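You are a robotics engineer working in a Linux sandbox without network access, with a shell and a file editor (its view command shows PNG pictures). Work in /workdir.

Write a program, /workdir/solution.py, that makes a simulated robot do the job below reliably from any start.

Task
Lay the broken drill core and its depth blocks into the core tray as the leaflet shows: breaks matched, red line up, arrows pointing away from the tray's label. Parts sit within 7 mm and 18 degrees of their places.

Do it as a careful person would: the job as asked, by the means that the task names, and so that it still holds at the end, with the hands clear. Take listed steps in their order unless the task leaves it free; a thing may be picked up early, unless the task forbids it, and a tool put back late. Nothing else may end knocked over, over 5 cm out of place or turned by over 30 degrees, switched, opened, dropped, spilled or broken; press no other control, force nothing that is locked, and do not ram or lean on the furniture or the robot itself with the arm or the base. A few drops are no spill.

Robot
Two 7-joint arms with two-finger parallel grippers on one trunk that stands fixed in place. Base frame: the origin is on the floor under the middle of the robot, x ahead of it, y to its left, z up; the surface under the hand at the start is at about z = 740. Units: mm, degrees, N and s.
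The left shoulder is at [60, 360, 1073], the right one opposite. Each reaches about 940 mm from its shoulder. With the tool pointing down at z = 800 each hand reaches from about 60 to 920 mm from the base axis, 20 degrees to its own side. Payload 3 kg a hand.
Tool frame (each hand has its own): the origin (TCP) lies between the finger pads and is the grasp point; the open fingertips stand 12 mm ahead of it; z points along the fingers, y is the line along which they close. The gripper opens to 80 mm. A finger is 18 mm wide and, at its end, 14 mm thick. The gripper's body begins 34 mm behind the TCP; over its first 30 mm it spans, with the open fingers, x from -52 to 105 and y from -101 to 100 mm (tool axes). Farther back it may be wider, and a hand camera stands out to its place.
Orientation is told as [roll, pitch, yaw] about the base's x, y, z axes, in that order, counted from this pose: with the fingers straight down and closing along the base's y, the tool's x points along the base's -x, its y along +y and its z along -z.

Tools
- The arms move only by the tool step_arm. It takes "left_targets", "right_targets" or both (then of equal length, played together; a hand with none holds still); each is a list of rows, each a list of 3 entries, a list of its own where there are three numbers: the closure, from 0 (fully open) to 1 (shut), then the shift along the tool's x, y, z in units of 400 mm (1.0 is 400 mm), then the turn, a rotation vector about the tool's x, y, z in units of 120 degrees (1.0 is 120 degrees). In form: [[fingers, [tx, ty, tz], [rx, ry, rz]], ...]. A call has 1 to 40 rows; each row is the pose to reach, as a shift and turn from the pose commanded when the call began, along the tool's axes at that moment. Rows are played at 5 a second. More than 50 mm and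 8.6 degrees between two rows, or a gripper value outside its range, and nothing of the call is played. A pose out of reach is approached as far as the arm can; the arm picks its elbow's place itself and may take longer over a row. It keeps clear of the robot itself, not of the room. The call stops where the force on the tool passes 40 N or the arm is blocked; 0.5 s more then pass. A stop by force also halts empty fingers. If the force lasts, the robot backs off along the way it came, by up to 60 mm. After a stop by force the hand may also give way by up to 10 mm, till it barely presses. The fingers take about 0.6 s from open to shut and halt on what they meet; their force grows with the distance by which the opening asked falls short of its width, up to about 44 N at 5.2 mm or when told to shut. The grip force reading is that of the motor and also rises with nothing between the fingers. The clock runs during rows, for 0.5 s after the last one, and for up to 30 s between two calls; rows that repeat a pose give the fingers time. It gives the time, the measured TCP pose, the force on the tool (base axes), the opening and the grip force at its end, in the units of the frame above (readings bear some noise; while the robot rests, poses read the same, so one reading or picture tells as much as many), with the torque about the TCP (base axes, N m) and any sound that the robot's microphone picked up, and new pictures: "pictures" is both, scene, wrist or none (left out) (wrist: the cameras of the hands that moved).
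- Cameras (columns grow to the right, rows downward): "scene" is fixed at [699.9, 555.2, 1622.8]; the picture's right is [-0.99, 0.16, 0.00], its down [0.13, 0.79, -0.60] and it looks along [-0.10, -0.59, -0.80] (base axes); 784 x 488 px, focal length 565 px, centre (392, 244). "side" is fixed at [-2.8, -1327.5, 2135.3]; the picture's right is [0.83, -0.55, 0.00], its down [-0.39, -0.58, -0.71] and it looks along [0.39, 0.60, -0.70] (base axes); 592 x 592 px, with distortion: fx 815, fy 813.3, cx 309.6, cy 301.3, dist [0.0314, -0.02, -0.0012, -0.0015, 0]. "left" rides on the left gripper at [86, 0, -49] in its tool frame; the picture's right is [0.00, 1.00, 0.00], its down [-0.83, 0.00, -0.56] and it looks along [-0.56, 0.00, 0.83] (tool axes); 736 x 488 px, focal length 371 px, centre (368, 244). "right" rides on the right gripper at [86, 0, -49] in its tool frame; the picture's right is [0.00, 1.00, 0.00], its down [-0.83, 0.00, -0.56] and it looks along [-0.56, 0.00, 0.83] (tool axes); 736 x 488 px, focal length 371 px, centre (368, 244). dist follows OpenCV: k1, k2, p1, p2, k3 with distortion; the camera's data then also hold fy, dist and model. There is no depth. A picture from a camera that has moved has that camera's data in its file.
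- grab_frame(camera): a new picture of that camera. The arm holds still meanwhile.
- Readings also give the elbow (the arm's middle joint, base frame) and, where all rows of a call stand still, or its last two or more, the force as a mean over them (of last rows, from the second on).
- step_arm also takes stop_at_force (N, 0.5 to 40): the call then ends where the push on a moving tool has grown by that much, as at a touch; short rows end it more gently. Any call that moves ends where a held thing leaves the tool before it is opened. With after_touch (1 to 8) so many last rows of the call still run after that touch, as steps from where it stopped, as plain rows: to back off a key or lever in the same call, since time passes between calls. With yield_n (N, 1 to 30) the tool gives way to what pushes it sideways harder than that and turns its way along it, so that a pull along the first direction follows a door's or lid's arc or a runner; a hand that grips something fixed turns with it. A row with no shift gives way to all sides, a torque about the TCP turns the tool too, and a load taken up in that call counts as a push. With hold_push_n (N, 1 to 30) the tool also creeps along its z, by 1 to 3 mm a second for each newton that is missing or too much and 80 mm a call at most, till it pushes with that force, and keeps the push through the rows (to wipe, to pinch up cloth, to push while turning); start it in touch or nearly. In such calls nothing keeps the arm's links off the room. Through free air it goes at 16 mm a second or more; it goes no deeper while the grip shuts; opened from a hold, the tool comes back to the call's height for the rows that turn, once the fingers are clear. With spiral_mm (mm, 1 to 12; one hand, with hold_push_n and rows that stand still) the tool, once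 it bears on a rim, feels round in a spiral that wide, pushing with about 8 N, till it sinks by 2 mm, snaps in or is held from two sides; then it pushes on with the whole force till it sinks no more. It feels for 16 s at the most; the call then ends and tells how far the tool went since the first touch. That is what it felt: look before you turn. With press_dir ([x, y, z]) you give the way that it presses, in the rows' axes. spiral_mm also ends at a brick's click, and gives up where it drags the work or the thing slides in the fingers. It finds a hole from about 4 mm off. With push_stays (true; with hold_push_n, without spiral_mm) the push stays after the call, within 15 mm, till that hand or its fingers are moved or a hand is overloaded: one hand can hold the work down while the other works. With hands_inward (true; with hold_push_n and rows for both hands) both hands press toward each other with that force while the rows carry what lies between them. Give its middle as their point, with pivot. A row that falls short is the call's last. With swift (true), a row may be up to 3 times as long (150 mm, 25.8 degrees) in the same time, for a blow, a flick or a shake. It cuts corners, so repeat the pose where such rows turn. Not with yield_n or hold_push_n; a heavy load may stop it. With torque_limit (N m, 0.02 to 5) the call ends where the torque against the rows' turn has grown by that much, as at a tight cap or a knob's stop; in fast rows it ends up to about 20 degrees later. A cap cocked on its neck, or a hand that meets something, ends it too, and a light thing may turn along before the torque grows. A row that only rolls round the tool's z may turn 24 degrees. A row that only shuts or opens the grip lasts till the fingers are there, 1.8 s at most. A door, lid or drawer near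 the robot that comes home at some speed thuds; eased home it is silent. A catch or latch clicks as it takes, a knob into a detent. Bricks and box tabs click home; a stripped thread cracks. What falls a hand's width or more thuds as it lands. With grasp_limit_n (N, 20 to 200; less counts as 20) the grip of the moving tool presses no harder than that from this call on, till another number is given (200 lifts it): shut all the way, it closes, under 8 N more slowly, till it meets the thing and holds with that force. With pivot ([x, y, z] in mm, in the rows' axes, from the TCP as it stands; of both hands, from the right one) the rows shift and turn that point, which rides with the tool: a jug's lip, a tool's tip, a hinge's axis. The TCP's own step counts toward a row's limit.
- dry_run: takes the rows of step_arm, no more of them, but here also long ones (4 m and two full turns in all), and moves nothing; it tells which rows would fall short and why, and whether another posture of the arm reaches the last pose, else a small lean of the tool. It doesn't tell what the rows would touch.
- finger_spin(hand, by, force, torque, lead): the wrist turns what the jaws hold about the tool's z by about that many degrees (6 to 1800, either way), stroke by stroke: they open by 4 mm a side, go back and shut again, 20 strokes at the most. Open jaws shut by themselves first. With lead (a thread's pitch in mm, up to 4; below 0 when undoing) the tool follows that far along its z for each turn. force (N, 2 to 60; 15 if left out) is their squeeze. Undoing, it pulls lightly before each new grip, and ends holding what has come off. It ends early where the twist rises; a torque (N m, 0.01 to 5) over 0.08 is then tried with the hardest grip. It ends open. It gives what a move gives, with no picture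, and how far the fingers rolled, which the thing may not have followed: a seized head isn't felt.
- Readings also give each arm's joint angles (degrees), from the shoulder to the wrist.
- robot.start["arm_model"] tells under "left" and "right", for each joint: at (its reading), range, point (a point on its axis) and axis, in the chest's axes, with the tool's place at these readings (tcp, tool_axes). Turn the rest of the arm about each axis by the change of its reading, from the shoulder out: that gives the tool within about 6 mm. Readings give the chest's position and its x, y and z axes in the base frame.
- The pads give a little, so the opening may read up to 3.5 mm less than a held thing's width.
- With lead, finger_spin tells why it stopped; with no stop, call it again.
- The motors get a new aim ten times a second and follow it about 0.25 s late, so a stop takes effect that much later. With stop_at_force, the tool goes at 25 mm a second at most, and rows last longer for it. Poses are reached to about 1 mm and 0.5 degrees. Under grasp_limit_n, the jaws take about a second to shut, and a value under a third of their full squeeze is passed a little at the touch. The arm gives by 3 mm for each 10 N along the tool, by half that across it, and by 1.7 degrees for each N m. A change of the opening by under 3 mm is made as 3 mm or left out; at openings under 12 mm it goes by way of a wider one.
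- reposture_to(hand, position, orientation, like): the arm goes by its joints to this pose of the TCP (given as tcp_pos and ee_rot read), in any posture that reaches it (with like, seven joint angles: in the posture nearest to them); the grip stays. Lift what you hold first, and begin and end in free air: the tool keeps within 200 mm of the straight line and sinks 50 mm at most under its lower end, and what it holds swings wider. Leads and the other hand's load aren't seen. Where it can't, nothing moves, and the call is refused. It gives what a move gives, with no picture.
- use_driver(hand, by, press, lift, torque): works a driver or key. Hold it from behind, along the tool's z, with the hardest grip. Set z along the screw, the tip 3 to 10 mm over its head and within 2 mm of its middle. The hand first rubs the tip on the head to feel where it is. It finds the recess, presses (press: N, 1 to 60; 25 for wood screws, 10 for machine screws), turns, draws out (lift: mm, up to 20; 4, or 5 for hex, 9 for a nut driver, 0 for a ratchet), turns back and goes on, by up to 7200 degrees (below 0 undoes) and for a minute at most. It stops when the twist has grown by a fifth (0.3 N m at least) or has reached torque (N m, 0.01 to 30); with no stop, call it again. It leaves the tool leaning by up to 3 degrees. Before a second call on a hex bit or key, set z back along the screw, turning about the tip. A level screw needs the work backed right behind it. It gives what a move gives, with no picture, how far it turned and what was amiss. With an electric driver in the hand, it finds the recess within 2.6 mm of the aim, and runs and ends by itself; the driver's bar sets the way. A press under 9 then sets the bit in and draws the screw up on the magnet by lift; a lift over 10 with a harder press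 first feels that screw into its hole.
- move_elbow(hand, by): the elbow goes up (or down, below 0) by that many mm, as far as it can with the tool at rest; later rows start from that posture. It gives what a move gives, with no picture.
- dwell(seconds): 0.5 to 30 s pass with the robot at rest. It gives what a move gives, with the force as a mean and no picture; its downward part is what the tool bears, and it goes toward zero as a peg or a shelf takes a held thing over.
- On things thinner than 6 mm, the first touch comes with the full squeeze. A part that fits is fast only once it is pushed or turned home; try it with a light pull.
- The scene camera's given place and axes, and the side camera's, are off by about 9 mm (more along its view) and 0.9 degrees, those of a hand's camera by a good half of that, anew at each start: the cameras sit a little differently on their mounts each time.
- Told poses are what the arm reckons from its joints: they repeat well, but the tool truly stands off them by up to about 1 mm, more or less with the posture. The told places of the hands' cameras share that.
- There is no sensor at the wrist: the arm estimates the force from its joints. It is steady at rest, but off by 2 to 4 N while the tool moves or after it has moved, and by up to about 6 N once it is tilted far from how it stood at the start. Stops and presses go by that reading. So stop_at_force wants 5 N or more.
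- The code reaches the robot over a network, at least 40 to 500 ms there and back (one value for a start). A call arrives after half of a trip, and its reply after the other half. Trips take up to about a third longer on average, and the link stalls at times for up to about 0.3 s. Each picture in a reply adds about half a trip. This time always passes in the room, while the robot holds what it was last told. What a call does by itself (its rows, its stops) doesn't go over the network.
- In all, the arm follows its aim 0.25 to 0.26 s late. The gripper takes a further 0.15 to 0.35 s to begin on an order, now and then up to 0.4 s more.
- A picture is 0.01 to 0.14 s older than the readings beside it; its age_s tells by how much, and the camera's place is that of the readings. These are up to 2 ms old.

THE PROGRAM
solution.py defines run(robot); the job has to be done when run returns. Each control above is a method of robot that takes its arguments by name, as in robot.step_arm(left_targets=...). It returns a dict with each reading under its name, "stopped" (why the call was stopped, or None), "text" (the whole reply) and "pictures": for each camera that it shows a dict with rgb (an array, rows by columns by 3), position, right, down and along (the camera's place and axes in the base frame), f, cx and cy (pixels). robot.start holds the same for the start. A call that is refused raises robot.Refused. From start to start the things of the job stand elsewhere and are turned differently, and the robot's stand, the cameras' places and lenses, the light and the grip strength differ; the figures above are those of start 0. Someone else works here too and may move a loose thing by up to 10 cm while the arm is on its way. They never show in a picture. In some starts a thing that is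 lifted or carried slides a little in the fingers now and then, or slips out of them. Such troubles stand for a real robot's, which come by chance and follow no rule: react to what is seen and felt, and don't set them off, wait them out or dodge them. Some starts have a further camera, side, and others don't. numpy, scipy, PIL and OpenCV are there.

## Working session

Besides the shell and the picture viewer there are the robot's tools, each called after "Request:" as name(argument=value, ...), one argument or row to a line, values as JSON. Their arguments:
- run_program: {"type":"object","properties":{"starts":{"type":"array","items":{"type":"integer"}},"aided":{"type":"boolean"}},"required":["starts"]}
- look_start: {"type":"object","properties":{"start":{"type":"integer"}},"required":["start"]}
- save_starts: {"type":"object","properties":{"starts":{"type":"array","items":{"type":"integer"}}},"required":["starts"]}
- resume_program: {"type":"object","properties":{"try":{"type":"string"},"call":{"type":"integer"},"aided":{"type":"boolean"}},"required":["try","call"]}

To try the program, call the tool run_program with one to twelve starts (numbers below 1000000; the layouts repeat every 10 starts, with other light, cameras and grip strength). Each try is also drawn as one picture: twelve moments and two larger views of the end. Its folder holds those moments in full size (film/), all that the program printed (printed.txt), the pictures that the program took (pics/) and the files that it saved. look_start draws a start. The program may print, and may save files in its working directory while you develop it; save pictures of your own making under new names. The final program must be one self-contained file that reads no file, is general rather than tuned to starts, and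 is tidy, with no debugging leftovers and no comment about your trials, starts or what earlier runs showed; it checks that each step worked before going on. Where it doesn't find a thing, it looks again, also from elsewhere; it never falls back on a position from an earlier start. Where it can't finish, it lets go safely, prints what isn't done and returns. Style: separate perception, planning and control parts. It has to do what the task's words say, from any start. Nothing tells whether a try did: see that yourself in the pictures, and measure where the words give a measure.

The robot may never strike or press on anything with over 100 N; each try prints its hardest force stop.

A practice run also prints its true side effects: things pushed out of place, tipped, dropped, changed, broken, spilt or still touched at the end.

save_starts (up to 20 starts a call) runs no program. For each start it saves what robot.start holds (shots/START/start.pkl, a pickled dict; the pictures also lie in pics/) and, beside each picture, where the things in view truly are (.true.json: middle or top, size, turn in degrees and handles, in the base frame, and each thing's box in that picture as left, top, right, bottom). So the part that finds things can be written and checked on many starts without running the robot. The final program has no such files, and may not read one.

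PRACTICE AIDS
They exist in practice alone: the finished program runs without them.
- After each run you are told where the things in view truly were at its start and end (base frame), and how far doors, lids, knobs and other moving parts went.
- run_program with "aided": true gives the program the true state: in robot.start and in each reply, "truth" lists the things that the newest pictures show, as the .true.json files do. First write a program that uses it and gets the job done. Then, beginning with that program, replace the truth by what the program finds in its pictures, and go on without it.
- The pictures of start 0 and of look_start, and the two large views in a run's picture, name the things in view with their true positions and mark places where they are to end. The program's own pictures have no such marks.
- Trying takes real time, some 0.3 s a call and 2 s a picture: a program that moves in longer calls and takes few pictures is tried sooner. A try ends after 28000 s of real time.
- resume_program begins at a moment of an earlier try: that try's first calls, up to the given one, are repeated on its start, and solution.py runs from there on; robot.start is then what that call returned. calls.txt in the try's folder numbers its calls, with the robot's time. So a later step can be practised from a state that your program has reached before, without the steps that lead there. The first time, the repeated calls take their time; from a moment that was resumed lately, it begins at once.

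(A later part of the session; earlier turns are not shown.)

```bash
cd /workdir && cat src/f_control.py | head -420
```

```text
# ======================================================================================
# Control
# ======================================================================================

class Stuck(Exception):
    """The job can't go on."""


class Arm:
    """One arm with its gripper and its camera."""
    ROWS_A_CALL = 22

    def __init__(self, robot, side):
        self.robot, self.side, self.camera = robot, side, Camera()
        self.home = tool_pose(np.multiply(HOME_PLACE, (1, SIDES[side], 1)))
        self.home_joints = np.multiply(HOME_JOINTS, np.resize([SIDES[side], 1.0], 7))
        self.opening = WIDE_OPEN
        self.read(robot.start)

    def read(self, reply):
        roll, pitch, yaw = reply[f"{self.side}_ee_rot"]
        self.pose = pose(reply[f"{self.side}_tcp_pos"], yaw, pitch, roll) @ FINGERS_DOWN
        self.gap, self.elbow = reply[f"{self.side}_finger_gap"], reply[f"{self.side}_elbow"]
        self.joints = reply[f"{self.side}_joint angles"]

    @property
    def flipped(self):
        return abs(self.joints[4]) > 130

    @property
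    def holding(self):
        return self.opening == 0 and self.gap > 10

    def play(self, tools, **options):
        """Plays tool poses as the rows of one call, and tells whether it ran to its end."""
        rows = [[float(1 - self.opening / WIDE_OPEN), (step[:3, 3] / 400).tolist(), (turn_of(step) / 120).tolist()]
                for step in inverse(self.pose) @ [*tools, tools[-1]]]
        reply = self.robot.step_arm(**{f"{self.side}_targets": rows}, **options)
        self.read(reply)
        return not reply["stopped"]

    def follow(self, path, **options):
        """Moves along a path of tool poses, and tells whether the tool came to rest at the last one."""
        for tools in np.array_split(path, np.ceil(len(path) / self.ROWS_A_CALL)):
            leeway = 3 + norm((tools[-1] - self.pose)[:3, 3]) / 100
            if not (self.play(tools, **options) and alike(self.pose, tools[-1], 1.3, 0.8)):
                self.play([self.pose] * 3)
            if not alike(self.pose, tools[-1], leeway, leeway / 2):
                return False
        return True

    def raise_elbow(self):
        """Brings a sagging elbow back up to where the planner takes it to be."""
        sag = postures_of(self.side, self.pose[None]).elbows[0, 2] - self.elbow[2]
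        if sag > 20:
            with contextlib.suppress(self.robot.Refused):
                self.read(self.robot.move_elbow(hand=self.side, by=float(sag)))

    def reposture(self, tool, joints):
        """Goes by the joints to a pose in free air, which undoes whatever twist they have taken on."""
        with contextlib.suppress(self.robot.Refused):
            self.read(self.robot.reposture_to(hand=self.side, position=tool[:3, 3].tolist(), like=joints.tolist(),
                                              orientation=angles_of(tool @ FINGERS_DOWN)[::-1].tolist()))

    def unflip(self):
        """Turns a flipped wrist back. The arm first swings up about its shoulder, as it can in any posture."""
        shoulder = pose(SHOULDERS[self.side])
        tool = inverse(shoulder) @ self.pose
        turn = unit(np.cross(tool[:3, 3], Z)) * np.degrees((30 - tool[2, 3]) / norm(tool[:3, 3]))
        if self.follow(np.array([moved(shoulder, turn=share * turn) @ tool for share in np.linspace(0, 1, 13)])):
            for joints in np.linspace(self.joints, self.home_joints, 7)[1:]:
                self.reposture(tool_at(self.robot.start["arm_model"][self.side], joints), joints)

    def move(self, *tools):
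        return self.follow(path_through(self.side, [self.pose, *tools]))

    def feel(self, *tools, force=10.0):
        """Like move, but slowly, and only until the tool meets something."""
        return self.follow(path_through(self.side, [self.pose, *tools], 4.5), stop_at_force=force)

    def grip(self, opening):
        self.opening = opening
        self.follow(np.array([self.pose] * 2))

    def look(self):
        reply = self.robot.grab_frame(camera=self.side)
        boxes = apply(self.pose, HAND_CORNERS.fingers(self.gap)).reshape(2, -1, 8, 3)
        covers = [np.concatenate(pair) for finger in boxes for pair in itertools.pairwise(finger)]
        return Picture(reply["pictures"][self.side], self.camera, covers)


class Job:
    """Lays the parts in the leaflet's order."""
    TRIES, SETBACKS, FAILED_WAYS = 24, 3, 16
    GOOD_FIT, PASSABLE_FIT = (4.0, 6.0), (5.5, 12.0)

    def __init__(self, robot):
        self.arms = {side: Arm(robot, side) for side in SIDES}
        self.scene = Scene()
        self.planner = Planner(self.scene)
        self.tray_disturbed, self.failed_ways = False, 0

    def run(self):
        if not any(self.survey(shift) for shift in (0 * X, -40 * X + 60 * Y, -60 * Y - 60 * Z)):
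            print("The tray could not be found.")
            return
        for part in self.scene.parts:
            self.search(part)
        for _ in range(3):
            turns = []
            while due := [part for part in self.undone() if turns.count(part) < 2]:
                turns.append(due[0])
                self.lay(due[0])
                if self.tray_disturbed:
                    self.inspect()
            self.inspect()
            if not self.undone():
                distance, angle = np.max([self.scene.misfit(part) for part in self.scene.parts], axis=0)
                print(f"Done: all parts are seen within {distance:.1f} mm and {angle:.1f} degrees of their places.")
                return

    def undone(self):
        return [part for part in self.scene.parts if not self.sits(part, self.PASSABLE_FIT)]

    def sits(self, part, limits):
        return np.less(self.scene.misfit(part), limits).all()

    def survey(self, shift):
        """Looks the table over from high up and from close by, and maps all that is on it."""
        scene, cameras = self.scene, [Camera() for _ in SIDES]
        for arm, camera in zip(self.arms.values(), cameras):
            arm.camera = camera
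        self.arms["right"].move(self.arms["right"].home)
        high = self.tour({side: [tool_pose(shift + (440, y + step, 1230), 0, -14) for y in ys for step in (35, 8, -35)]
                          for side, ys in (("left", [300]), ("right", [-150, -560]))})
        for camera in cameras:
            camera.table_colour = usual_table_colour([view for view in high if view.camera is camera], scene.height)
        if not scene.find_tray(high):
            return False
        low = self.tour({side: self.close_views(side) for side in SIDES})
        if not scene.calibrate(low, cameras):
            return False
        for picture in high + low:
            picture.locate()
            scene.note_bare_table(picture)
        scene.find_outline()
        scene.leaflet = find_leaflet(high[::3] + low, scene.tray.pose)
        scene.find_racks(high[::3] + low)
        scene.find_parts(high[::3] + low)
        scene.find_clutter(zip(high[::3], high[1::3], high[2::3]), high + low)
        return True

    def tour(self, views):
        """Pictures from poses high enough to need no planning, one arm after the other."""
        pictures = []
        for side, tools in views.items():
            arm = self.arms[side]
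            for tool in tools:
                arm.move(tool)
                pictures.append(arm.look())
            if arm.move(arm.home):
                arm.reposture(arm.home, arm.home_joints)
        return pictures

    def close_views(self, side):
        """Poses that show an end of the tray from several sides, and then the table beside it."""
        views = [(-85, 130, 160, 85, 0), (-55, 130, 160, 0, -15), (-105, 130, 160, 0, 12), (-85, 150, 160, -85, 0),
                 (0, 320, 220, 0, -6), (-170, 250, 260, 0, 5), (-170, 440, 260, 0, 5)]
        return [tool_pose(self.scene.tray.pose[:3, 3] + (x, y * SIDES[side], z), yaw * SIDES[side], pitch)
                for x, y, z, yaw, pitch in views]

    def travel(self, arm, goal, load=None):
        """Brings a hand to a pose by a clear path, with the other arm out of the way."""
        return all(self.park(other) for other in self.arms.values() if other is not arm) and self.go(arm, goal, load)

    def go(self, arm, goal, load=None):
        path = self.planner.route(arm.side, arm.pose, goal, max(arm.opening, arm.gap), load)
        if arrived := path is not None and arm.follow(path):
            arm.raise_elbow()
        elif arm.flipped:
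            arm.unflip()
        self.failed_ways = 0 if arrived else self.failed_ways + 1
        if self.failed_ways == self.FAILED_WAYS:
            raise Stuck(f"the {arm.side} arm doesn't get where it is sent")
        return arrived

    def park(self, arm):
        if not alike(arm.pose, arm.home, 30, 10) and self.go(arm, arm.home):
            arm.reposture(arm.home, arm.home_joints)
        return alike(arm.pose, arm.home, 150, 180)

    def look_at(self, point, distance):
        """A picture of a point, or None where no hand gets there."""
        side, tool = self.planner.view_of(point, distance)
        return self.arms[side].look() if side and self.travel(self.arms[side], tool) else None

    def search(self, part):
        """Looks for a part: closely wherever there is a clue, and then all over the table.

        It may have shoved others aside and lie in their room, so those are measured anew where it doesn't show.
        """
        scene = self.scene
        spots = [scene.tray.pose[:3, 3] + (x, y, 0) for x, y in
                 ((-130, -440), (-130, -150), (-130, 150), (-130, 440), (0, 0), (110, -350), (110, 380))]
        spots.sort(key=lambda spot: min((norm(spot - clue[:3, 3]) for clue in part.clues), default=0))
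        followed = 0
        while part.pose is None and spots:
            if followed < min(len(part.clues), 5):
                spot, distance = np.r_[part.clues[followed][:2, 3], scene.height + 20], 210
                followed += 1
            else:
                spot, distance = spots.pop(0), 330
            if picture := self.look_at(spot, distance):
                scene.review(picture)
                if part.pose is None and (neighbours := scene.parts_shown(picture, spot, distance / 2)):
                    scene.review(picture, neighbours)
        return part.pose is not None

    def lay(self, part):
        """Moves a part until it is seen to sit at its place, or no way is left."""
        setbacks = 0
        for _ in range(self.TRIES):
            if setbacks == self.SETBACKS or not self.search(part) or self.sits(part, self.GOOD_FIT):
                return
            move = self.planner.next_move(part)
            blocked = not move.side
            if blocked:
                self.rake_in(part)
            elif (move := self.approach(move)).side and not self.sits(part, self.GOOD_FIT):
                if move.kind is touches:
                    self.stroke(move)
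                elif (move := self.pick(move)).side:
                    blocked = not self.put(move) and move.part.pose is not None
            if blocked:
                setbacks += 1
                self.inspect()
                if part.pose is not None and (picture := self.look_at(part.pose[:3, 3], 210)):
                    self.scene.review(picture, [part])

    def approach(self, move):
        """Takes a close look at a part from above its grasp, and gives the move as it should then be made."""
        arm, part, expected = self.arms[move.side], move.part, move.part.pose
        arm.opening = move.opening
        if arrived := self.travel(arm, above(expected @ move.grasp, HOVER)):
            self.scene.review(arm.look(), [part])
        else:
            self.park(arm)
        if not arrived or part.pose is None:
            self.planner.mishaps[arm.side].append(expected @ move.grasp)
        elif alike(part.pose, expected, 12, 15):
            return self.planner.refined(move)
        return NO_MOVE

    def stroke(self, move):
        """Rolls or drags a part a little way under a fingertip, and looks how it has come to lie."""
        arm, part = self.arms[move.side], move.part
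        way = STROKE * unit((move.end - part.pose)[:3, 3] * (1, 1, 0))
        end = stroked(part, way)
        tool = moved(part.pose @ move.grasp, ((end - part.pose)[:3, 3] - way) / 2)
        arm.feel(above(tool, HOVER - 10), moved(tool, 6 * Z), moved(tool, -4 * Z))
        if alike(arm.pose, tool, 6, 3):
            arm.feel(moved(arm.pose, -3 * Z), moved(arm.pose, way - 3 * Z), force=25.0)
            part.pose = end
        else:
            self.planner.mishaps[arm.side].append(tool)
        arm.move(above(arm.pose, 15), above(arm.pose, HOVER))
        self.scene.review(arm.look(), [part])

    def rake_in(self, part):
        """Draws a core that lies beyond reach nearer with another core, which is then put back."""
        move = self.planner.rake_for(part)
        if not (move.side and (move := self.approach(move)).side):
            return
        arm, rake = self.arms[move.side], Thing(move.part.shape, move.part.pose)
        if not self.pick(move).side:
            return
        load, tool = apply(inverse(move.grasp), rake.shape.skin), move.end @ move.grasp
        for press in np.arange(3, 9, 0.5):
            if not self.travel(arm, tool @ pose(-2 * HOVER * Z), load):
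                break
            picture = arm.look()
            picture.cover(apply(arm.pose @ inverse(move.grasp), 1.1 * rake.shape.corners))
            self.scene.review(picture, [part])
            if not arm.holding or part.pose is None or self.planner.move_aside(part).side:
                break
            way, starts = raking(arm.side, part, rake)
            ready = self.planner.release(move, starts)
            if not (ready.side and self.travel(arm, moved(ready.end @ move.grasp, HOVER * Z), load)):
                break
            start = moved(ready.end @ move.grasp, -press * Z)
            arm.feel(start, moved(start, way), force=20.0)
            tool, part.pose = arm.pose, stroked(part, way)
        if self.still_held(arm, move.part):
            self.put(move._replace(end=rake.pose))

    def pick(self, move):
        """Grips and lifts a part, and gives the move to go on with if the part is then in the hand."""
        arm, part, tool = self.arms[move.side], move.part, move.part.pose @ move.grasp
        arm.opening = move.opening
        if arm.feel(above(tool, HOVER - 10), tool):
            arm.grip(0)
            if not arm.holding or move.kind is square_grasps and abs(arm.gap + SPARE_OPENING - move.opening) > 4:
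                arm.grip(move.opening)
        if not arm.holding:
            self.planner.mishaps[arm.side].append(tool)
            arm.move(above(arm.pose, HOVER + tool[2, 3] - arm.pose[2, 3]))
            return NO_MOVE
        if move.kind is skew_grasps and isinstance(part.shape, Core) and arm.gap < 2 * Core.RADIUS + 2:
            move = squared(move)
        arm.move(moved(arm.pose, 12 * Z), moved(arm.pose, self.planner.hover_at(part.pose) * Z))
        return move if self.still_held(arm, part) else NO_MOVE

    def still_held(self, arm, part):
        """Whether a part is in the hand. If it has slipped out, it is to be looked for under the hand."""
        part.clues = [arm.pose] + (part.clues[:1] if part.held else [])
        part.pose, part.held = None, arm.holding
        if not part.held:
            print(f"The {part.name} slipped out of the hand.")
            arm.opening = WIDE_OPEN
            self.tray_disturbed |= self.scene.tray.distance(arm.pose[None, :3, 3], 200)[0] < 200
        return part.held

    def put(self, move):
        """Lets the held part go at the move's end, or else at some free spot. Tells whether it got to its end."""
        arm, part = self.arms[move.side], move.part
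        to_place, diverted = self.scene.misfit(part, move.end)[0] < 1, False
        for attempt in range(5):
            hover = moved(move.end @ move.grasp, self.planner.hover_at(move.end) * Z)
            arrived = self.travel(arm, hover, apply(inverse(move.grasp), part.shape.skin))
            picture = arm.look()
            if not self.still_held(arm, part):
                return False
            if move.kind is square_grasps:
                move = move._replace(grasp=self.scene.measure_grasp(picture, part, arm.pose, move.grasp))
            picture.cover(apply(arm.pose @ inverse(move.grasp), 1.1 * part.shape.corners))
            self.scene.measure_tray(picture)
            self.scene.review(picture)
            ends = self.planner.goals(part, np.arange(-6, 6.1, 1.5)) if to_place else [(move.end, 0.0)]
            ready = self.planner.release(move, [pair for pair in ends if alike(pair[0], move.end, 15, 30)])
            if arrived and ready.side and self.lower(arm, ready):
                self.let_go(arm, ready)
                return not diverted
            if not self.still_held(arm, part):
                return False
            self.planner.mishaps[arm.side].append(move.end @ move.grasp)
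            if attempt or not ready.side:
                spare = self.planner.release(move, self.planner.rests(part, part.shape.rests_near(move.end), False))
                if spare.side:
                    move, to_place, diverted = spare, False, True
        self.touch_down(arm)
        self.let_go(arm, move)
        return False

    def lower(self, arm, move):
        """Brings the held part down clear of its neighbours, and then up against them."""
        tool = moved(move.end @ move.grasp, max(move.lift, 0.5) * Z)
        entry = moved(tool, self.planner.entry(move.part, move.end) + 2 * Z)
        arm.feel(moved(entry, (self.planner.hover_at(move.end) - 10) * Z), entry, moved(tool, 2 * Z), tool)
        if alike(arm.pose, tool, 4 if move.kind is square_grasps else 10, 3) or alike(arm.pose, entry, 3, 3):
            return True
        arm.move(moved(arm.pose, (HOVER + tool[2, 3] - arm.pose[2, 3]) * Z))
        return False

    def touch_down(self, arm):
        arm.feel(moved(arm.pose, (self.scene.height + PAD_AHEAD - arm.pose[2, 3]) * Z))

    def let_go(self, arm, move):
        """Opens the hand, draws it back and looks how the part has come to lie."""
        move.part.pose, move.part.held = moved(arm.pose @ inverse(move.grasp), -move.lift * Z), False
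        arm.grip(move.opening)
        arm.move(above(arm.pose, 15), above(arm.pose, HOVER))
        self.scene.review(arm.look(), [move.part])

    def inspect(self):
        """Measures all parts in the tray once more from above."""
        self.tray_disturbed = False
        for x in (95, -95):
            if picture := self.look_at(apply(self.scene.tray.pose, (x, -10, 20)), 250):
                self.scene.measure_tray(picture)
                self.scene.review(picture, [part for part in self.scene.parts
                                            if part.place[0, 3] * x > 0 and self.scene.misfit(part)[0] < 20])

    def finish(self):
        """Sets down whatever is still held, takes the hands clear and tells what isn't done."""
        for part in self.undone():
            print(f"Not done: the {part.name} is not at its place in the tray.")
        for arm in self.arms.values():
            if arm.holding:
                self.touch_down(arm)
                arm.grip(min(arm.gap + SPARE_OPENING, WIDE_OPEN))
                arm.move(above(arm.pose, HOVER))
            self.park(arm)


def run(robot):
    job = Job(robot)
    try:
        job.run()
    except (Stuck, robot.Refused) as reason:
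        print(f"The job was broken off: {reason}")
    finally:
        job.finish()
```

```bash
cd /workdir && cat src/only.py src/raketest.py mkres.py src/debug.py t62.py; cat ed.py lg.sh
```

```text
_undone=Job.undone
Job.undone=lambda s:[p for p in _undone(s) if p.name in('short laterite piece',)]
_wrap(Arm,'feel',lambda a,r,*t:a.pose[0,3]>850 and log('   feel',_t(a.pose),'aim',[x[:3,3] for x in t],'F',np.array(_S['last'][a.side+'_wrist_force'])))
_wrap(Planner,'rake_for',_move('plan'))

def run(robot):
    np.set_printoptions(precision=1,suppress=True,linewidth=200)
    arm=Arm(robot,'right');arm.opening=0;R0=arm.pose.copy()
    def true():
        o=robot.grab_frame(camera='scene');T=o['truth'];T=T['things'] if isinstance(T,dict) else T
        t=[t for t in T if t['name']=='short laterite piece']
        if not t:
            o=robot.grab_frame(camera='right');T=o['truth'];T=T['things'] if isinstance(T,dict) else T
            t=[t for t in T if t['name']=='short laterite piece']
        g=[t for t in T if t['name']=='long granite piece']
        return (np.array(t[0]['centre'],float) if t else np.full(3,np.nan)),robot.dwell(seconds=.5)['right_wrist_force'],g and (g[0]['centre'],g[0].get('tilt'))
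    def at(p): T=R0.copy();T[:3,3]=p;return T
    n=np.array([-5.4,33.6,0])/34
    for p0,p1 in ((3,3),(5,9),(8,12)):
        c=true()[0];s=c+np.array([930.8-999.2,-531.1+530.7,0]);s[2]=813.9
        print('stroke',p0,p1,c)
        arm.move(at(s+30*Z));arm.feel(at(s-p0*Z),force=20)
        for k in np.linspace(0,1,6):
            arm.feel(at(s+34*k*n-(p0+(p1-p0)*k)*Z),force=20);c1,F,g=true()
            print('  %.0f'%(34*k),'z %.1f'%(arm.pose[2,3]-s[2]),'moved %.1f'%((c1-c)@n),F,g)
        arm.move(moved(arm.pose,10*Z),arm.pose@pose(-110*Z));print('  after %.1f'%((true()[0]-c)@n))
"""python mkres.py RUN CALL extra.py -> solution.py that restores the scene of that moment (dev only)"""
from dev import *
import base64
R=Run(sys.argv[1]);i=R.idx(int(sys.argv[2]))
nxt=R.looks[min(i+1,len(R.looks)-1)]['scene']
def plain(o):
    if isinstance(o,np.ndarray): return ('ARR',o.dtype.str,o.shape,o.tobytes())
    if isinstance(o,dict): return {k:plain(v) for k,v in o.items()}
    if isinstance(o,(list,tuple)): return [plain(v) for v in o]
    if isinstance(o,np.generic): return o.item()
    return o
blob=base64.b85encode(zlib.compress(pickle.dumps(plain(dict(survey=R.d['survey'],scene=nxt,cams=R.d['cams']))))).decode()
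open('src/restore.py','w').write('''

import base64
def _unplain(o):
    if isinstance(o,tuple): return np.frombuffer(o[3],o[1]).reshape(o[2]).copy()
    if isinstance(o,dict): return {k:_unplain(v) for k,v in o.items()}
    if isinstance(o,list): return [_unplain(v) for v in o]
    return o
def _restore(j,shift):
    D=_unplain(pickle.loads(zlib.decompress(base64.b85decode(%r))))
    j.arms['left'].robot.start.setdefault('arm_model',{'left': {'at': [1.23, -5.77, 0.22, 131.94, 0.04, 53.86, 1.47], 'range': [[-164.0, 164.0], [-99.0, 99.0], [-164.0, 164.0], [6.0, 174.0], [-164.0, 164.0], [-33.0, 179.0], [-209.0, 119.0]], 'point': [[60.0, 360.0, 0.0], [60.0, 360.0, 0.0], [28.2, 360.7, 314.4], [110.3, 358.6, 322.7], [468.8, 349.6, 162.7], [468.8, 349.6, 162.7], [556.8, 347.4, 55.7]], 'axis': [[0.0, 0.0, -1.0], [0.0215, 0.9998, 0.0], [0.1006, -0.0022, -0.9949], [0.0252, 0.9997, 0.0004], [-0.8071, 0.0201, 0.5901], [0.0248, 0.9997, -0.0002], [0.0004, 0.0002, 1.0]], 'slides': [False, False, False, False, False, False, False], 'tcp': [556.7, 347.4, -44.3], 'tool_axes': [[-1.0, -0.0009, 0.0004], [-0.0009, 1.0, -0.0002], [-0.0004, -0.0002, -1.0]]}, 'right': {'at': [23.09, 10.28, 3.02, 115.12, -0.71, 54.62, 26.46], 'range': [[-164.0, 164.0], [-99.0, 99.0], [-164.0, 164.0], [6.0, 174.0], [-164.0, 164.0], [-33.0, 179.0], [-209.0, 119.0]], 'point': [[60.0, -360.0, 0.0], [60.0, -360.0, 0.0], [111.9, -337.9, 310.9], [184.7, -302.1, 296.2], [508.3, -142.3, 141.2], [508.3, -142.3, 141.2], [587.1, -103.2, 34.2]], 'axis': [[0.0, 0.0, 1.0], [-0.3921, 0.9199, 0.0], [0.1641, 0.0699, 0.984], [-0.4392, 0.8983, 0.0094], [0.7301, 0.363, -0.579], [-0.4456, 0.8952, -0.0007], [0.0002, -0.0006, -1.0]], 'slides': [False, False, False, False, False, False, False], 'tcp': [587.1, -103.2, -65.8], 'tool_axes':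 [[-1.0, 0.0, -0.0002], [0.0, 1.0, -0.0006], [0.0002, -0.0006, -1.0]]}})
    v,d,S=D['survey'],D['scene'],j.scene
    for k,a in j.arms.items(): a.camera.__dict__.update(D['cams'][k])
    S.tray.pose=d['tray'];S.height=v['tray'][2,3];S.racks=[Thing(RACK,r) for r in d['racks']];S.bare=v['bare'].copy();S.clutter=cKDTree(v['obst'])
    if v['leaflet']: S.leaflet=Thing(leaflet_stand(v['leaflet'][0]),v['leaflet'][1])
    for p,T,h in zip(S.parts,d['parts'],d['held']):p.pose=T;p.held=h
    S.find_outline();_S['survey']=v
    return True
Job.survey=_restore
'''%blob)
os.system('./mk.sh src/debug.py src/restore.py '+' '.join(sys.argv[3:]))


import pickle,time,traceback,copy
np.set_printoptions(precision=1,suppress=True,linewidth=200)
_LOG=open('log.txt','w');_S=dict(clock=0,n=0,job=None,truth={},looks=[],t0=time.time())
def log(*a): print('%3d %5.0f'%(_S['n'],_S['clock']),*a,file=_LOG,flush=True)
def _d(T): return 'None' if T is None else '%s%s'%(T[:3,3],angles_of(T))
def _t(T): return '%s yaw %.0f tilt %.0f lean %.0f'%(T[:3,3],angles_of(T@FINGERS_DOWN)[0],np.degrees(np.arccos(-T[2,2].clip(-1,1))),np.degrees(np.arcsin(T[2,1])))
def _snap(S): return dict(tray=S.tray.pose,racks=[r.pose for r in S.racks],parts=[p.pose for p in S.parts],held=[p.held for p in S.parts])
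class _Robot:
    def __init__(s,r): s.r,s.start,s.Refused=r,r.start,r.Refused
    def __getattr__(s,name):
        def call(**k):
            try: o=getattr(s.r,name)(**k)
            except s.Refused as e: log('   REFUSED',name,str(e)[:200]);raise
            _S['n']+=1;_S['clock']=o.get('clock',_S['clock']);_S['last']=o
            if o.get('truth'): _S['truth']={t['name']:t for t in (o['truth']['things'] if isinstance(o['truth'],dict) else o['truth'])}
            _S.setdefault('all',{}).update(_S['truth'])
            extra=[l for l in o['text'].split('\n') if l and not l.startswith(('clock','left_','right_','chest','left joints','right joints','taken','stops so far','stopped'))]
            if extra or o['stopped']: log('   !',str(o['stopped'])[:90],str(extra)[:200])
            for k in SIDES: _S['q5']=max(_S.get('q5',0),abs(o.get(k+'_joint angles',[0]*7)[4]))
            if _S['n']==900: raise RuntimeError('dev cap on calls')
            return o
        return call
def _wrap(cls,name,after=None,before=None):
    f=getattr(cls,name)
    def g(self,*a,**k):
        b=before(self,*a) if before else None
        t=time.time();r=f(self,*a,**k);_S['dt']=time.time()-t;_S['b']=b
        if after: after(self,r,*a)
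        return r
    setattr(cls,name,g)
def _err(part,T):
    t=_S['truth'].get(part.name)
    if t is None or T is None: return ''
    c=apply(T,(part.shape.low+part.shape.high)/2)
    return 'ERR %s %.0f'%(c-t['centre'],wrapped(2*(angles_of(T)[0]-t['yaw']))/2)+(' tilt %s'%t['tilt'] if t.get('tilt') else '')
def _look(a,p):
    o=_S['last'];sh={k:v for k,v in o['pictures'][a.side].items() if k!='rgb'}
    _S['looks'].append(dict(n=_S['n'],side=a.side,tool=a.pose,gap=a.gap,shot=sh,covers=list(p.covers),scene=_snap(_S['job'].scene),truth=_S['truth']))
_wrap(Arm,'look',_look)
_wrap(Arm,'unflip',lambda a,r:log('   UNFLIP',a.side,a.joints))
_wrap(Arm,'reposture',lambda a,r,*k:(abs(_S['b'][4])>60 or abs(_S['b'][2])>60 or abs(_S['last'][a.side+'_joint angles'][2])>20) and log('   unwind',a.side,_S['b'],_S['last'][a.side+'_joint angles']),lambda a,*k:_S['last'].get(a.side+'_joint angles',[0]*7))
_wrap(Arm,'follow',lambda a,r,path:r or log('   short',a.side,_t(a.pose),'aim',_t(path[-1]),'q',np.round(_S['last'][a.side+'_joint angles'])))
_wrap(Arm,'grip',lambda a,r,o:log('   grip',a.side[0],round(o),'gap',a.gap,_t(a.pose),'F',np.array(_S['last'][a.side+'_wrist_force'])))
def _survey(j,r,*a):
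    S=j.scene;log('survey',r,_d(S.tray.pose),len(S.racks),'racks, leaflet',S.leaflet and (inverse(S.tray.pose)@S.leaflet.pose)[:3,3],'missing',[p.name for p in S.parts if p.pose is None],'%.0fs'%_S['dt'])
    if r: _S['survey']=dict(_snap(S),bare=S.bare.copy(),obst=S.clutter.data,leaflet=S.leaflet and (S.leaflet.shape.prisms[0].ends,S.leaflet.pose))
_wrap(Job,'survey',_survey)
_wrap(Job,'lay',before=lambda j,p:log('LAY',p.name,_d(p.pose)))
_wrap(Job,'search',lambda j,r,p:log('  SEARCHED',p.name,r))
_wrap(Job,'inspect',before=lambda j:log('INSPECT'))
def _move(tag):
    def f(pl,m,*a):
        if not m.side: return log(' ',tag,'NO MOVE')
        if tag=='plan' or m.cost>8: log(' ',tag,m.part.name,m.side,'%.1f'%m.cost,m.kind.__name__[:5],'open %.0f lift %.1f'%(m.opening,m.lift),'GOAL' if pl.scene.misfit(m.part,m.end)[0]<1 else 'REST '+_d(m.end),'%.1fs'%_S['dt'])
    return f
for _n,_g in(('next_move','plan'),('refined','refined'),('release','release')): _wrap(Planner,_n,_move(_g))
_wrap(Planner,'route',lambda p,r,*a:(r is None or _S['dt']>2) and log('  route',r is not None,'%.1fs'%_S['dt'],_t(a[1]),'->',_t(a[2])))
def _measure(S,r,pic,p):
    near=S.misfit(p)[0]<25
    log('   measure',p.name,('PLACE '+_d(min((inverse(q)@p.pose for q in S.places(p)),key=lambda T:norm(turn_of(T))))) if near else _d(p.pose),_err(p,p.pose),'scores',np.array(_S['scores'])*10)
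_wrap(Scene,'measure',_measure,lambda *a:_S.update(scores=[]))
for _n in('fit_lying','best_fit'): _wrap(Scene,_n,lambda S,r,*a:_S.setdefault('scores',[]).append(r.score))
_wrap(Scene,'measure_grasp',lambda S,r,pic,p,tool,g:log('   hold',_d(g@inverse(r)),_err(p,tool@inverse(r))))
_wrap(Scene,'measure_tray',lambda S,r,pic:log('   tray',True,_d(S.tray.pose)))
def _review(S,r,*a):
    for p,T in zip(S.parts,_S['rb']):
        if (T is None)!=(p.pose is None): log('   LOST' if p.pose is None else '   FOUND',p.name,_d(p.pose),_err(p,p.pose))
_wrap(Scene,'review',_review,lambda S,*a:_S.update(rb=[p.pose for p in S.parts]))
_wrap(Job,'__init__',lambda j,r,*a:_S.update(job=j))
_run=run
def run(robot):
    try: _run(_Robot(robot))
    except Exception: log(traceback.format_exc());raise
    finally:
        import resource
        j=_S['job'];log('END real %.0fs cpu %.0fs %d MB'%(time.time()-_S['t0'],time.process_time(),resource.getrusage(0).ru_maxrss/1024),'worst seen',np.max([j.scene.misfit(p) for p in j.scene.parts],axis=0),'max q5',_S.get('q5'))
        pickle.dump(dict(looks=_S['looks'],survey=_S.get('survey'),end=_snap(j.scene),cams={s:a.camera.__dict__ for s,a in j.arms.items()}),open('state.pkl','wb'))
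from dev import *
R=Run('039');i=len(R.looks)-1;S=R.scene(i);P=Planner(S);p=S.parts[3]
t=time.time();print(P.next_move(p)[:1],time.time()-t)
t=time.time();m=P.rake_for(p);print(m.cost,m.part.name,m.side,m.grasp[:3,3],m.end[:3,3],angles_of(m.end),time.time()-t)
T=m.end@m.grasp;print(T[:3,3],angles_of(T@FINGERS_DOWN),UPPER_ARM+FOREARM-norm(postures_of('left',T[None]).wrists-SHOULDERS['left']))
T0=m.part.pose@m.grasp;print(T0[:3,3],angles_of(T0@FINGERS_DOWN))
print(raking('left',p,m.part)[0])
def sub(f,old,new,cnt=1):
    f='/workdir/src/'+f;s=open(f).read()
    assert s.count(old)==cnt,(f,old[:60],s.count(old))
    open(f,'w').write(s.replace(old,new))
def between(f,a,b,new):
    f='/workdir/src/'+f;s=open(f).read()
    assert s.count(a)==1,(f,a,s.count(a))
    i=s.index(a);j=s.index(b,i+1) if b else len(s)
    open(f,'w').write(s[:i]+new+s[j:])
#!/usr/bin/env bash
# prints the unusual lines of a run's log
python3 - "$@" <<'P'
import sys,re,glob
for d in sys.argv[1:]:
  for f in sorted(glob.glob(f'/workdir/runs/{d}*/log.txt')):
    print('==',f.split('/')[-2])
    for l in open(f):
        l=l.rstrip();nums=[[float(x) for x in g.split()] for g in re.findall(r'\[([-\d. ]+)\]',l)]
        if ' grip ' in l or 'tray True' in l or ' LAY ' in l or ('SEARCHED' in l and 'True' in l): continue
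        if ' hold ' in l and max(map(abs,nums[0]))<2.5 and max(map(abs,nums[1]))<6: continue
        if ' measure ' in l and 'None' not in l:
            ok=max(nums[-1])>5
            if 'PLACE' in l: ok&=max(map(abs,nums[0]))<2.6 and max(map(abs,nums[1]))<5
            if 'ERR' in l: ok&=max(map(abs,nums[2]))<2
            if ok: continue
        if re.search(r' (plan|refined|release) ',l) and 'GOAL' in l and float(re.search(r' ([\d.]+) \w* ?open',l)[1])<12: continue
        print(re.sub(r' +',' ',l).replace(' piece','').replace(' depth block','')[:170])
P
```

```bash
cd /workdir && cat src/a_model.py
```

```text
"""Lay a broken drill core and its depth blocks into the core tray, as the leaflet shows.

Models      the shapes of the parts, the tray, the racks and the hand, and the leaflet's plan.
Perception  calibrates the hand cameras on the tray and fits those shapes to the pictures.
Planning    picks arm, grasp and, where needed, a spot to set a part down and take it anew.
Control     moves the arms, and checks each step by sight and by feel before the next.

Lengths are in mm, angles in degrees; poses are 4 x 4 matrices in the base frame.
"""
import contextlib
import functools
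import itertools
import operator
import zlib
from collections import namedtuple

import cv2
import numpy as np
from scipy import ndimage
from scipy.spatial import cKDTree
from scipy.spatial.transform import Rotation

# ======================================================================================
# Geometry
# ======================================================================================

X, Y, Z = np.eye(3)


def pose(position=(0, 0, 0), yaw=0.0, pitch=0.0, roll=0.0):
    cy, cp, cr = np.cos(np.radians([yaw, pitch, roll]))
    sy, sp, sr = np.sin(np.radians([yaw, pitch, roll]))
    return np.array([[cy * cp, cy * sp * sr - sy * cr, cy * sp * cr + sy * sr, position[0]],
                     [sy * cp, sy * sp * sr + cy * cr, sy * sp * cr - cy * sr, position[1]],
                     [-sp, cp * sr, cp * cr, position[2]],
                     [0.0, 0.0, 0.0, 1.0]])


def moved(frame, shift=(0, 0, 0), turn=None):
    """The frame shifted, and turned about its own origin; both are given in base axes."""
    result = frame.copy()
    result[..., :3, 3] += shift
    if turn is not None:
        result[..., :3, :3] = cv2.Rodrigues(np.radians(turn))[0] @ frame[..., :3, :3]
    return result


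def apply(frame, points):
    """Points of a frame (or of each in a stack of frames) in the frame's parent."""
    if frame.ndim == 2:
        return np.asarray(points) @ frame[:3, :3].T + frame[:3, 3]
    return np.asarray(points) @ frame[:, :3, :3].transpose(0, 2, 1) + frame[:, None, :3, 3]


def local(frame, points):
    return (np.asarray(points) - frame[:3, 3]) @ frame[:3, :3]


def inverse(frame):
    return np.linalg.inv(frame)


def norm(vectors):
    return np.linalg.norm(vectors, axis=-1)


def unit(vectors):
    return vectors / np.maximum(norm(vectors), 1e-9)[..., None]


def dot(first, second):
    return (first * second).sum(axis=-1)


def bearing(vectors, zero, quarter):
    """The angles of vectors, counted from one direction toward another at right angles to it."""
    return np.degrees(np.arctan2(dot(vectors, quarter), dot(vectors, zero)))


def tilt_of(frame):
    return np.degrees(np.arccos(np.clip(frame[..., 2, 2], -1, 1)))


def turn_of(frame):
    return Rotation.from_matrix(frame[..., :3, :3]).as_rotvec(degrees=True)


def angles_of(frame):
    """Yaw, pitch and roll, as pose() takes them."""
    return np.degrees([np.arctan2(frame[1, 0], frame[0, 0]), -np.arcsin(np.clip(frame[2, 0], -1, 1)),
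                       np.arctan2(frame[2, 1], frame[2, 2])])


def alike(frames, other, distance, angle):
    """Whether frames lie within a distance and an angle of another."""
    cosines = ((frames * other)[..., :3, :3].sum(axis=(-1, -2)) - 1) / 2
    return (norm((frames - other)[..., :3, 3]) < distance) & (cosines > np.cos(np.radians(angle)))


def wrapped(angle):
    return (angle + 180.0) % 360.0 - 180.0


def thinned(points, spacing):
    return np.unique((points / spacing).round() * spacing, axis=0)


def grid(*axes):
    return np.stack(np.meshgrid(*axes, indexing="ij"), axis=-1).astype(float)


# ======================================================================================
# Models
# ======================================================================================

def edge_points(start, end, outward, spacing):
    """Rows of (point, direction, outward normal) along a straight edge."""
    start, end = np.asarray(start, float), np.asarray(end, float)
    count = max(1, round(norm(end - start) / spacing))
    rows = np.empty((count, 3, 3))
    rows[:, 0] = start + np.outer((np.arange(count) + 0.5) / count, end - start)
    rows[:, 1], rows[:, 2] = unit(end - start), outward
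    return rows


class Prism:
    """An anticlockwise (y, z) profile drawn out along x, between the faces x = end + y tan(slant)."""
    CELL, BORDER = 0.5, 24

    def __init__(self, profile, ends, slants=(0, 0), spacing=4.0, smooth=False):
        self.profile, self.ends = np.array(profile, float), np.array(ends, float)
        self.slopes = np.tan(np.radians(slants))
        rims = [np.column_stack([end + slope * self.profile[:, 0], self.profile])
                for end, slope in zip(self.ends, self.slopes)]
        self.corners = np.concatenate(rims)
        self.faces = unit(np.array([[-1, self.slopes[0], 0], [1, -self.slopes[1], 0]]))
        sides = np.roll(self.profile, -1, axis=0) - self.profile
        normals = unit(np.column_stack([np.zeros(len(sides)), sides[:, 1], -sides[:, 0]]))
        edges = [edge_points(rim[i - 1], rim[i], normals[i - 1] + face, spacing)
                 for rim, face in zip(rims, self.faces) for i in range(len(rim))]
        if not smooth:
            edges += [edge_points(rims[0][i], rims[1][i], normals[i - 1] + normals[i], spacing)
                      for i in range(len(normals))]
        self.edges = np.concatenate(edges)
        self.origin = self.profile.min(axis=0) - self.BORDER
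        cells = grid(*(np.arange(low, high + self.BORDER, self.CELL)
                       for low, high in zip(self.origin, self.profile.max(axis=0))))
        outline = self.profile.astype(np.float32)
        self.section = -np.array([[cv2.pointPolygonTest(outline, cell, True) for cell in row]
                                  for row in cells.tolist()])

    def distance(self, points):
        """Signed distance of points from the surface, below 0 inside."""
        cells = (points[..., 1:] - self.origin) / self.CELL
        inside = np.clip(cells, 0, np.array(self.section.shape) - 1)
        across = ndimage.map_coordinates(self.section, np.moveaxis(inside, -1, 0), order=1)
        across += np.abs(cells - inside).max(axis=-1) * self.CELL
        along = (points @ self.faces.T - self.ends * self.faces[:, 0]).max(axis=-1)
        return np.where((across > 0) & (along > 0), np.hypot(across, along), np.maximum(across, along))


class Shape:
    """A rigid thing of one colour, put together from prisms.

    rests are the ways in which a part lies on a table, and outlines those among them that look different.
    leanings sample the ways in which it may lie when something props it up.
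    """
    mark_edges, symmetries, rests, most_turn = np.empty((0, 3, 3)), [pose()], [pose()], 100

    def __init__(self, colour, *prisms):
        self.colour, self.prisms = colour, prisms
        self.corners = np.concatenate([prism.corners for prism in prisms])
        self.low, self.high = self.corners.min(axis=0), self.corners.max(axis=0)

    def distance(self, points, limit):
        """Signed distance of points in the shape's frame, told up to a limit."""
        result = np.full(points.shape[:-1], float(limit))
        near = ((points > self.low - limit) & (points < self.high + limit)).all(axis=-1)
        if near.any():
            result[near] = np.min([prism.distance(points[near]) for prism in self.prisms], axis=0).clip(max=limit)
        return result

    def edges(self, eye):
        return np.concatenate([prism.edges for prism in self.prisms])

    def rests_near(self, frame):
        """The ways of lying into which one grasp can turn the shape from a pose, the nearest first."""
        turns = np.degrees(np.arccos(np.clip([rest[2, :3] @ frame[2, :3] for rest in self.rests], -1, 1)))
        return [self.rests[i] for i in np.argsort(turns) if turns[i] < turns.min() + self.most_turn]


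class Core(Shape):
    """A piece of core. Its arrow points along x and its red line faces z. It rests on one of its facets."""
    RADIUS, FACET = 18.0, 18
    LINE, ARROW_FOOT, ARROW_TIP, ARROW_WIDTH = 1.5, -7.0, 9.5, 8.0
    rests = [pose((0, 0, 18), roll=roll) for roll in range(-180, 180, FACET)]
    outlines, most_turn = [pose((0, 0, 18))], 42
    leanings = [pose((0, 0, z), pitch=pitch) for z, pitch in ((50, 0), (34, 25), (38, 50), (34, 80))]

    def __init__(self, colour, length, slants):
        around = np.radians(np.arange(0, 360, 10))
        ring = self.RADIUS * np.column_stack([np.cos(around), np.sin(around)])
        super().__init__(colour, Prism(ring, (-length / 2, length / 2), slants, smooth=True))
        self.length = length
        self.skin = np.concatenate([self.corners[:36:3] * (1 - t) + self.corners[36::3] * t
                                    for t in np.linspace(0, 1, 7)])
        end, taper = length / 2 - 3, self.ARROW_WIDTH / (self.ARROW_TIP - self.ARROW_FOOT)
        half = [(-end, self.LINE), (self.ARROW_FOOT, self.LINE), (self.ARROW_FOOT, self.ARROW_WIDTH),
                (self.ARROW_TIP - self.LINE / taper, self.LINE), (end, self.LINE)]
        self.mark_edges = np.concatenate([
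            edge_points((x0, side * y0, 0), (x1, side * y1, 0),
                        unit(np.array([y0 - y1, side * (x1 - x0), 0])), 4.0 if y0 == y1 else 1.5)
            for (x0, y0), (x1, y1) in zip(half, half[1:]) for side in (1, -1)])
        top = grid(np.arange(-end, end, 1.5), np.arange(-6, 7, 1.5), [0]).reshape(-1, 3)
        spread = np.where(top[:, 0] > self.ARROW_FOOT, (self.ARROW_TIP - top[:, 0]) * taper, 0)
        self.mark = top[np.abs(top[:, 1]) < np.maximum(spread, 1)]
        for points in (self.mark, self.mark_edges[:, 0]):
            points[:, 2] = np.sqrt((self.RADIUS + 0.4) ** 2 - points[:, 1] ** 2)

    def edges(self, eye):
        towards = np.arctan2(eye[2], eye[1])
        aside = np.arccos(self.RADIUS / max(norm(eye[1:]), self.RADIUS))
        prism, flanks = self.prisms[0], []
        for angle in (towards - aside, towards + aside):
            normal = np.array([0, np.cos(angle), np.sin(angle)])
            start, end = (self.RADIUS * normal + x * X for x in prism.ends + prism.slopes * self.RADIUS * normal[1])
            flanks.append(edge_points(start, end, normal, 3.0))
        return np.concatenate([prism.edges] + flanks)


class Block(Shape):
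    """A depth block: thin along x, with its lower corners cut to fit a channel. Both faces bear the depth."""
    symmetries = [pose(), pose(yaw=180)]
    rests = [pose((0, 0, 20)), pose((0, 0, 20), roll=180), pose((0, 0, 10), pitch=90), pose((0, 0, 10), pitch=-90),
             *(pose((0, 0, z), roll=sign * roll) for z, roll in ((18.5, 90), (19.5, 46)) for sign in (1, -1))]
    outlines = rests[:3] + rests[4::2]
    leanings = [pose((0, 0, 26), 0, pitch, roll) for pitch in (0, 30, -30, 60, -60)
                for roll in range(0, 181, max(abs(pitch), 36))] + [pose((0, 0, 50), pitch=90)]

    def __init__(self, colour):
        profile = [(-7.4, -20), (7.4, -20), (18.1, -9), (18.1, 19.9), (-18.1, 19.9), (-18.1, -9)]
        super().__init__(colour, Prism(profile, (-9.8, 9.8), spacing=3.0))
        self.skin = np.concatenate([self.corners, self.prisms[0].edges[::3, 0]])


def box(low, high, spacing=8.0):
    return Prism([low[1:], (high[1], low[2]), high[1:], (low[1], high[2])], (low[0], high[0]), spacing=spacing)


def channelled(half_length, half_width, pitch, floor, rim=()):
    """A board with three channels along x. rim is the outer end of its top's profile."""
    channel = [(20.5, floor + 12), (8.5, floor), (-8.5, floor), (-20.5, floor + 12)]
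    rim = list(rim) or [(half_width, floor + 12)]
    top = [(middle + y, z) for middle in (pitch, 0, -pitch) for y, z in channel]
    profile = [(-half_width, 0), (half_width, 0)] + rim + top + [(-y, z) for y, z in reversed(rim)]
    return Prism(profile, (-half_length, half_length), spacing=14.0)


TABLE_HEIGHT, LEAFLET_HEIGHT, LEAFLET_SLOPE = 740.0, 290.0, 60.0

# The tray's frame lies on the table under its middle; x points away from the label.
TRAY_END, TRAY_PITCH, TRAY_FLOOR = 154.5, 58.0, 5.0
TRAY_WALLS = [box((x, -91, 0), (x + 5, 91, 32), 5) for x in (-TRAY_END - 5, TRAY_END)]
TRAY = Shape("tray", channelled(TRAY_END, 91, TRAY_PITCH, TRAY_FLOOR, [(91, 19.5), (87, 19.5), (87, 17)]), *TRAY_WALLS)
PLAIN_TRAY = Shape("tray", box((-TRAY_END, -91, 0), (TRAY_END, 91, 19.5)), *TRAY_WALLS)
LABEL = Shape("pale", box((-185, -91, 0), (-TRAY_END - 5, 91, 5)))
RACK_END, RACK_PITCH, RACK_FLOOR = 112.5, 68.0, 8.0
RACK = Shape("wood", channelled(RACK_END, 102, RACK_PITCH, RACK_FLOOR))

# The leaflet's steps: one channel each, filled from the label on. A part is given with the
# x of its middle in the tray; a core with its length and its breaks' slants.
LEAFLET = [
    (TRAY_PITCH, [("yellow depth block", -142.5, Block("yellow")),
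                  ("short laterite piece", -103.0, Core("laterite", 56.5, (0, 20))),
                  ("long laterite piece", -30.6, Core("laterite", 83.0, (20, -15))),
                  ("short sandstone piece", 38.0, Core("sandstone", 48.7, (-15, 25))),
                  ("long sandstone piece", 108.2, Core("sandstone", 86.5, (25, 0)))]),
    (0.0, [("green depth block", -142.5, Block("green")),
           ("long marl piece", -88.7, Core("marl", 84.2, (0, -24))),
           ("short marl piece", -17.5, Core("marl", 52.5, (-24, 14))),
           ("long limestone piece", 52.1, Core("pale", 80.5, (14, -20))),
           ("short limestone piece", 123.4, Core("pale", 56.5, (-20, 0)))]),
    (-TRAY_PITCH, [("red depth block", -142.5, Block("red")),
                   ("short basalt piece", -105.4, Core("basalt", 50.7, (0, 18))),
                   ("long basalt piece", -39.3, Core("basalt", 76.4, (18, -25))),
                   ("short granite piece", 25.8, Core("granite", 48.4, (-25, -8))),
                   ("long granite piece", 91.5, Core("granite", 76.6, (-8, 0))),
                   ("white depth block", 141.8, Block("pale"))]),
]


def leaflet_stand(ends):
    """The room that a leaflet's sloping board and its stand take; y points away from the reader."""
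    back = LEAFLET_HEIGHT / np.tan(np.radians(LEAFLET_SLOPE))
    return Shape("pale", Prism([(0, 0), (back, 0), (back, LEAFLET_HEIGHT)], ends))


def box_skin(low, high, spacing):
    points = grid(*(np.linspace(a, b, int(np.ceil((b - a) / spacing)) + 1) for a, b in zip(low, high))).reshape(-1, 3)
    return points[((points == low) | (points == high)).any(axis=1)]


# The robot. The boxes are given in the tool's frame, a finger's from its pad outward.
SIDES = {"left": 1, "right": -1}
CHEST = 1073 * Z
SHOULDERS = {side: CHEST + (60, 360 * sign, 0) for side, sign in SIDES.items()}
UPPER_ARM, FOREARM, FOREARM_ASIDE, WRIST_BEHIND, WRIST_ASIDE = 326.6, 392.8, 84.4, 207.0, 88.0
HOME_PLACE, HOME_JOINTS = (340, 430, 1060), (14, -49, 0, 162, 0, 67, 14)
FINGERS_DOWN = np.diag([-1.0, 1.0, -1.0, 1.0])
CAMERA_PLACE, CAMERA_AIM = np.array([86.0, 0.0, -49.0]), np.array([-0.41, 0.0, 0.91])
WIDE_OPEN, PAD_AHEAD, PAD_HALF_WIDTH, PALM_BEHIND = 80.0, 12.0, 9.0, 34.0
FINGER_BOXES = [((-9, 0, -7), (9, 14.5, 12), 5), ((-10, 4, -20), (10, 21, -12), 10),
                ((-11, 10, -34), (11, 27, -26), 11)]
BODY_BOXES = [((-21, -94, -45), (21, 94, -34), 12), ((-23, -101, -100), (23, 101, -45), 16),
              ((-32, -45, -126), (32, 45, -50), 22), ((-53, -16, -85), (107, 16, -38), 16)]


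class Hand:
    """Points on the hand's skin, spaced more or less widely."""

    def __init__(self, coarseness):
        self.finger, self.body = (np.concatenate([box_skin(low, high, coarseness * step) for low, high, step in boxes])
                                  for boxes in (FINGER_BOXES, BODY_BOXES))

    def fingers(self, openings):
        finger = self.finger + np.multiply.outer(openings, Y[None] / 2)
        return np.concatenate([finger, finger * [1, -1, 1]], axis=-2)


HAND, ROUGH_HAND, HAND_CORNERS = Hand(1), Hand(1.7), Hand(100)


def tool_pose(position, yaw=0.0, pitch=0.0):
    return pose(position, yaw, pitch) @ FINGERS_DOWN


def tool_at(model, joints):
    """The tool's pose at some joint angles, by the robot's own model of an arm."""
    chain, tool = pose(CHEST), pose(model["tcp"])
    tool[:3, :3] = np.transpose(model["tool_axes"])
    for axis, point, change in zip(model["axis"], model["point"], joints - model["at"]):
        chain = chain @ moved(pose(point), turn=np.multiply(axis, change)) @ inverse(pose(point))
    return chain @ tool


class Thing:
    """A shape, and where it was last seen (None where that isn't known)."""

    def __init__(self, shape, frame=None):
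        self.shape, self.pose = shape, frame

    def distance(self, points, limit):
        return self.shape.distance(local(self.pose, points), limit)


class Part(Thing):
    """A thing with a place in the tray's frame. While it is missing, clues are the poses where it may be."""

    def __init__(self, name, shape, place):
        super().__init__(shape)
        self.name, self.place = name, place
        self.held, self.clues = False, []

    def lose(self):
        self.pose, self.clues = None, [self.pose]
```

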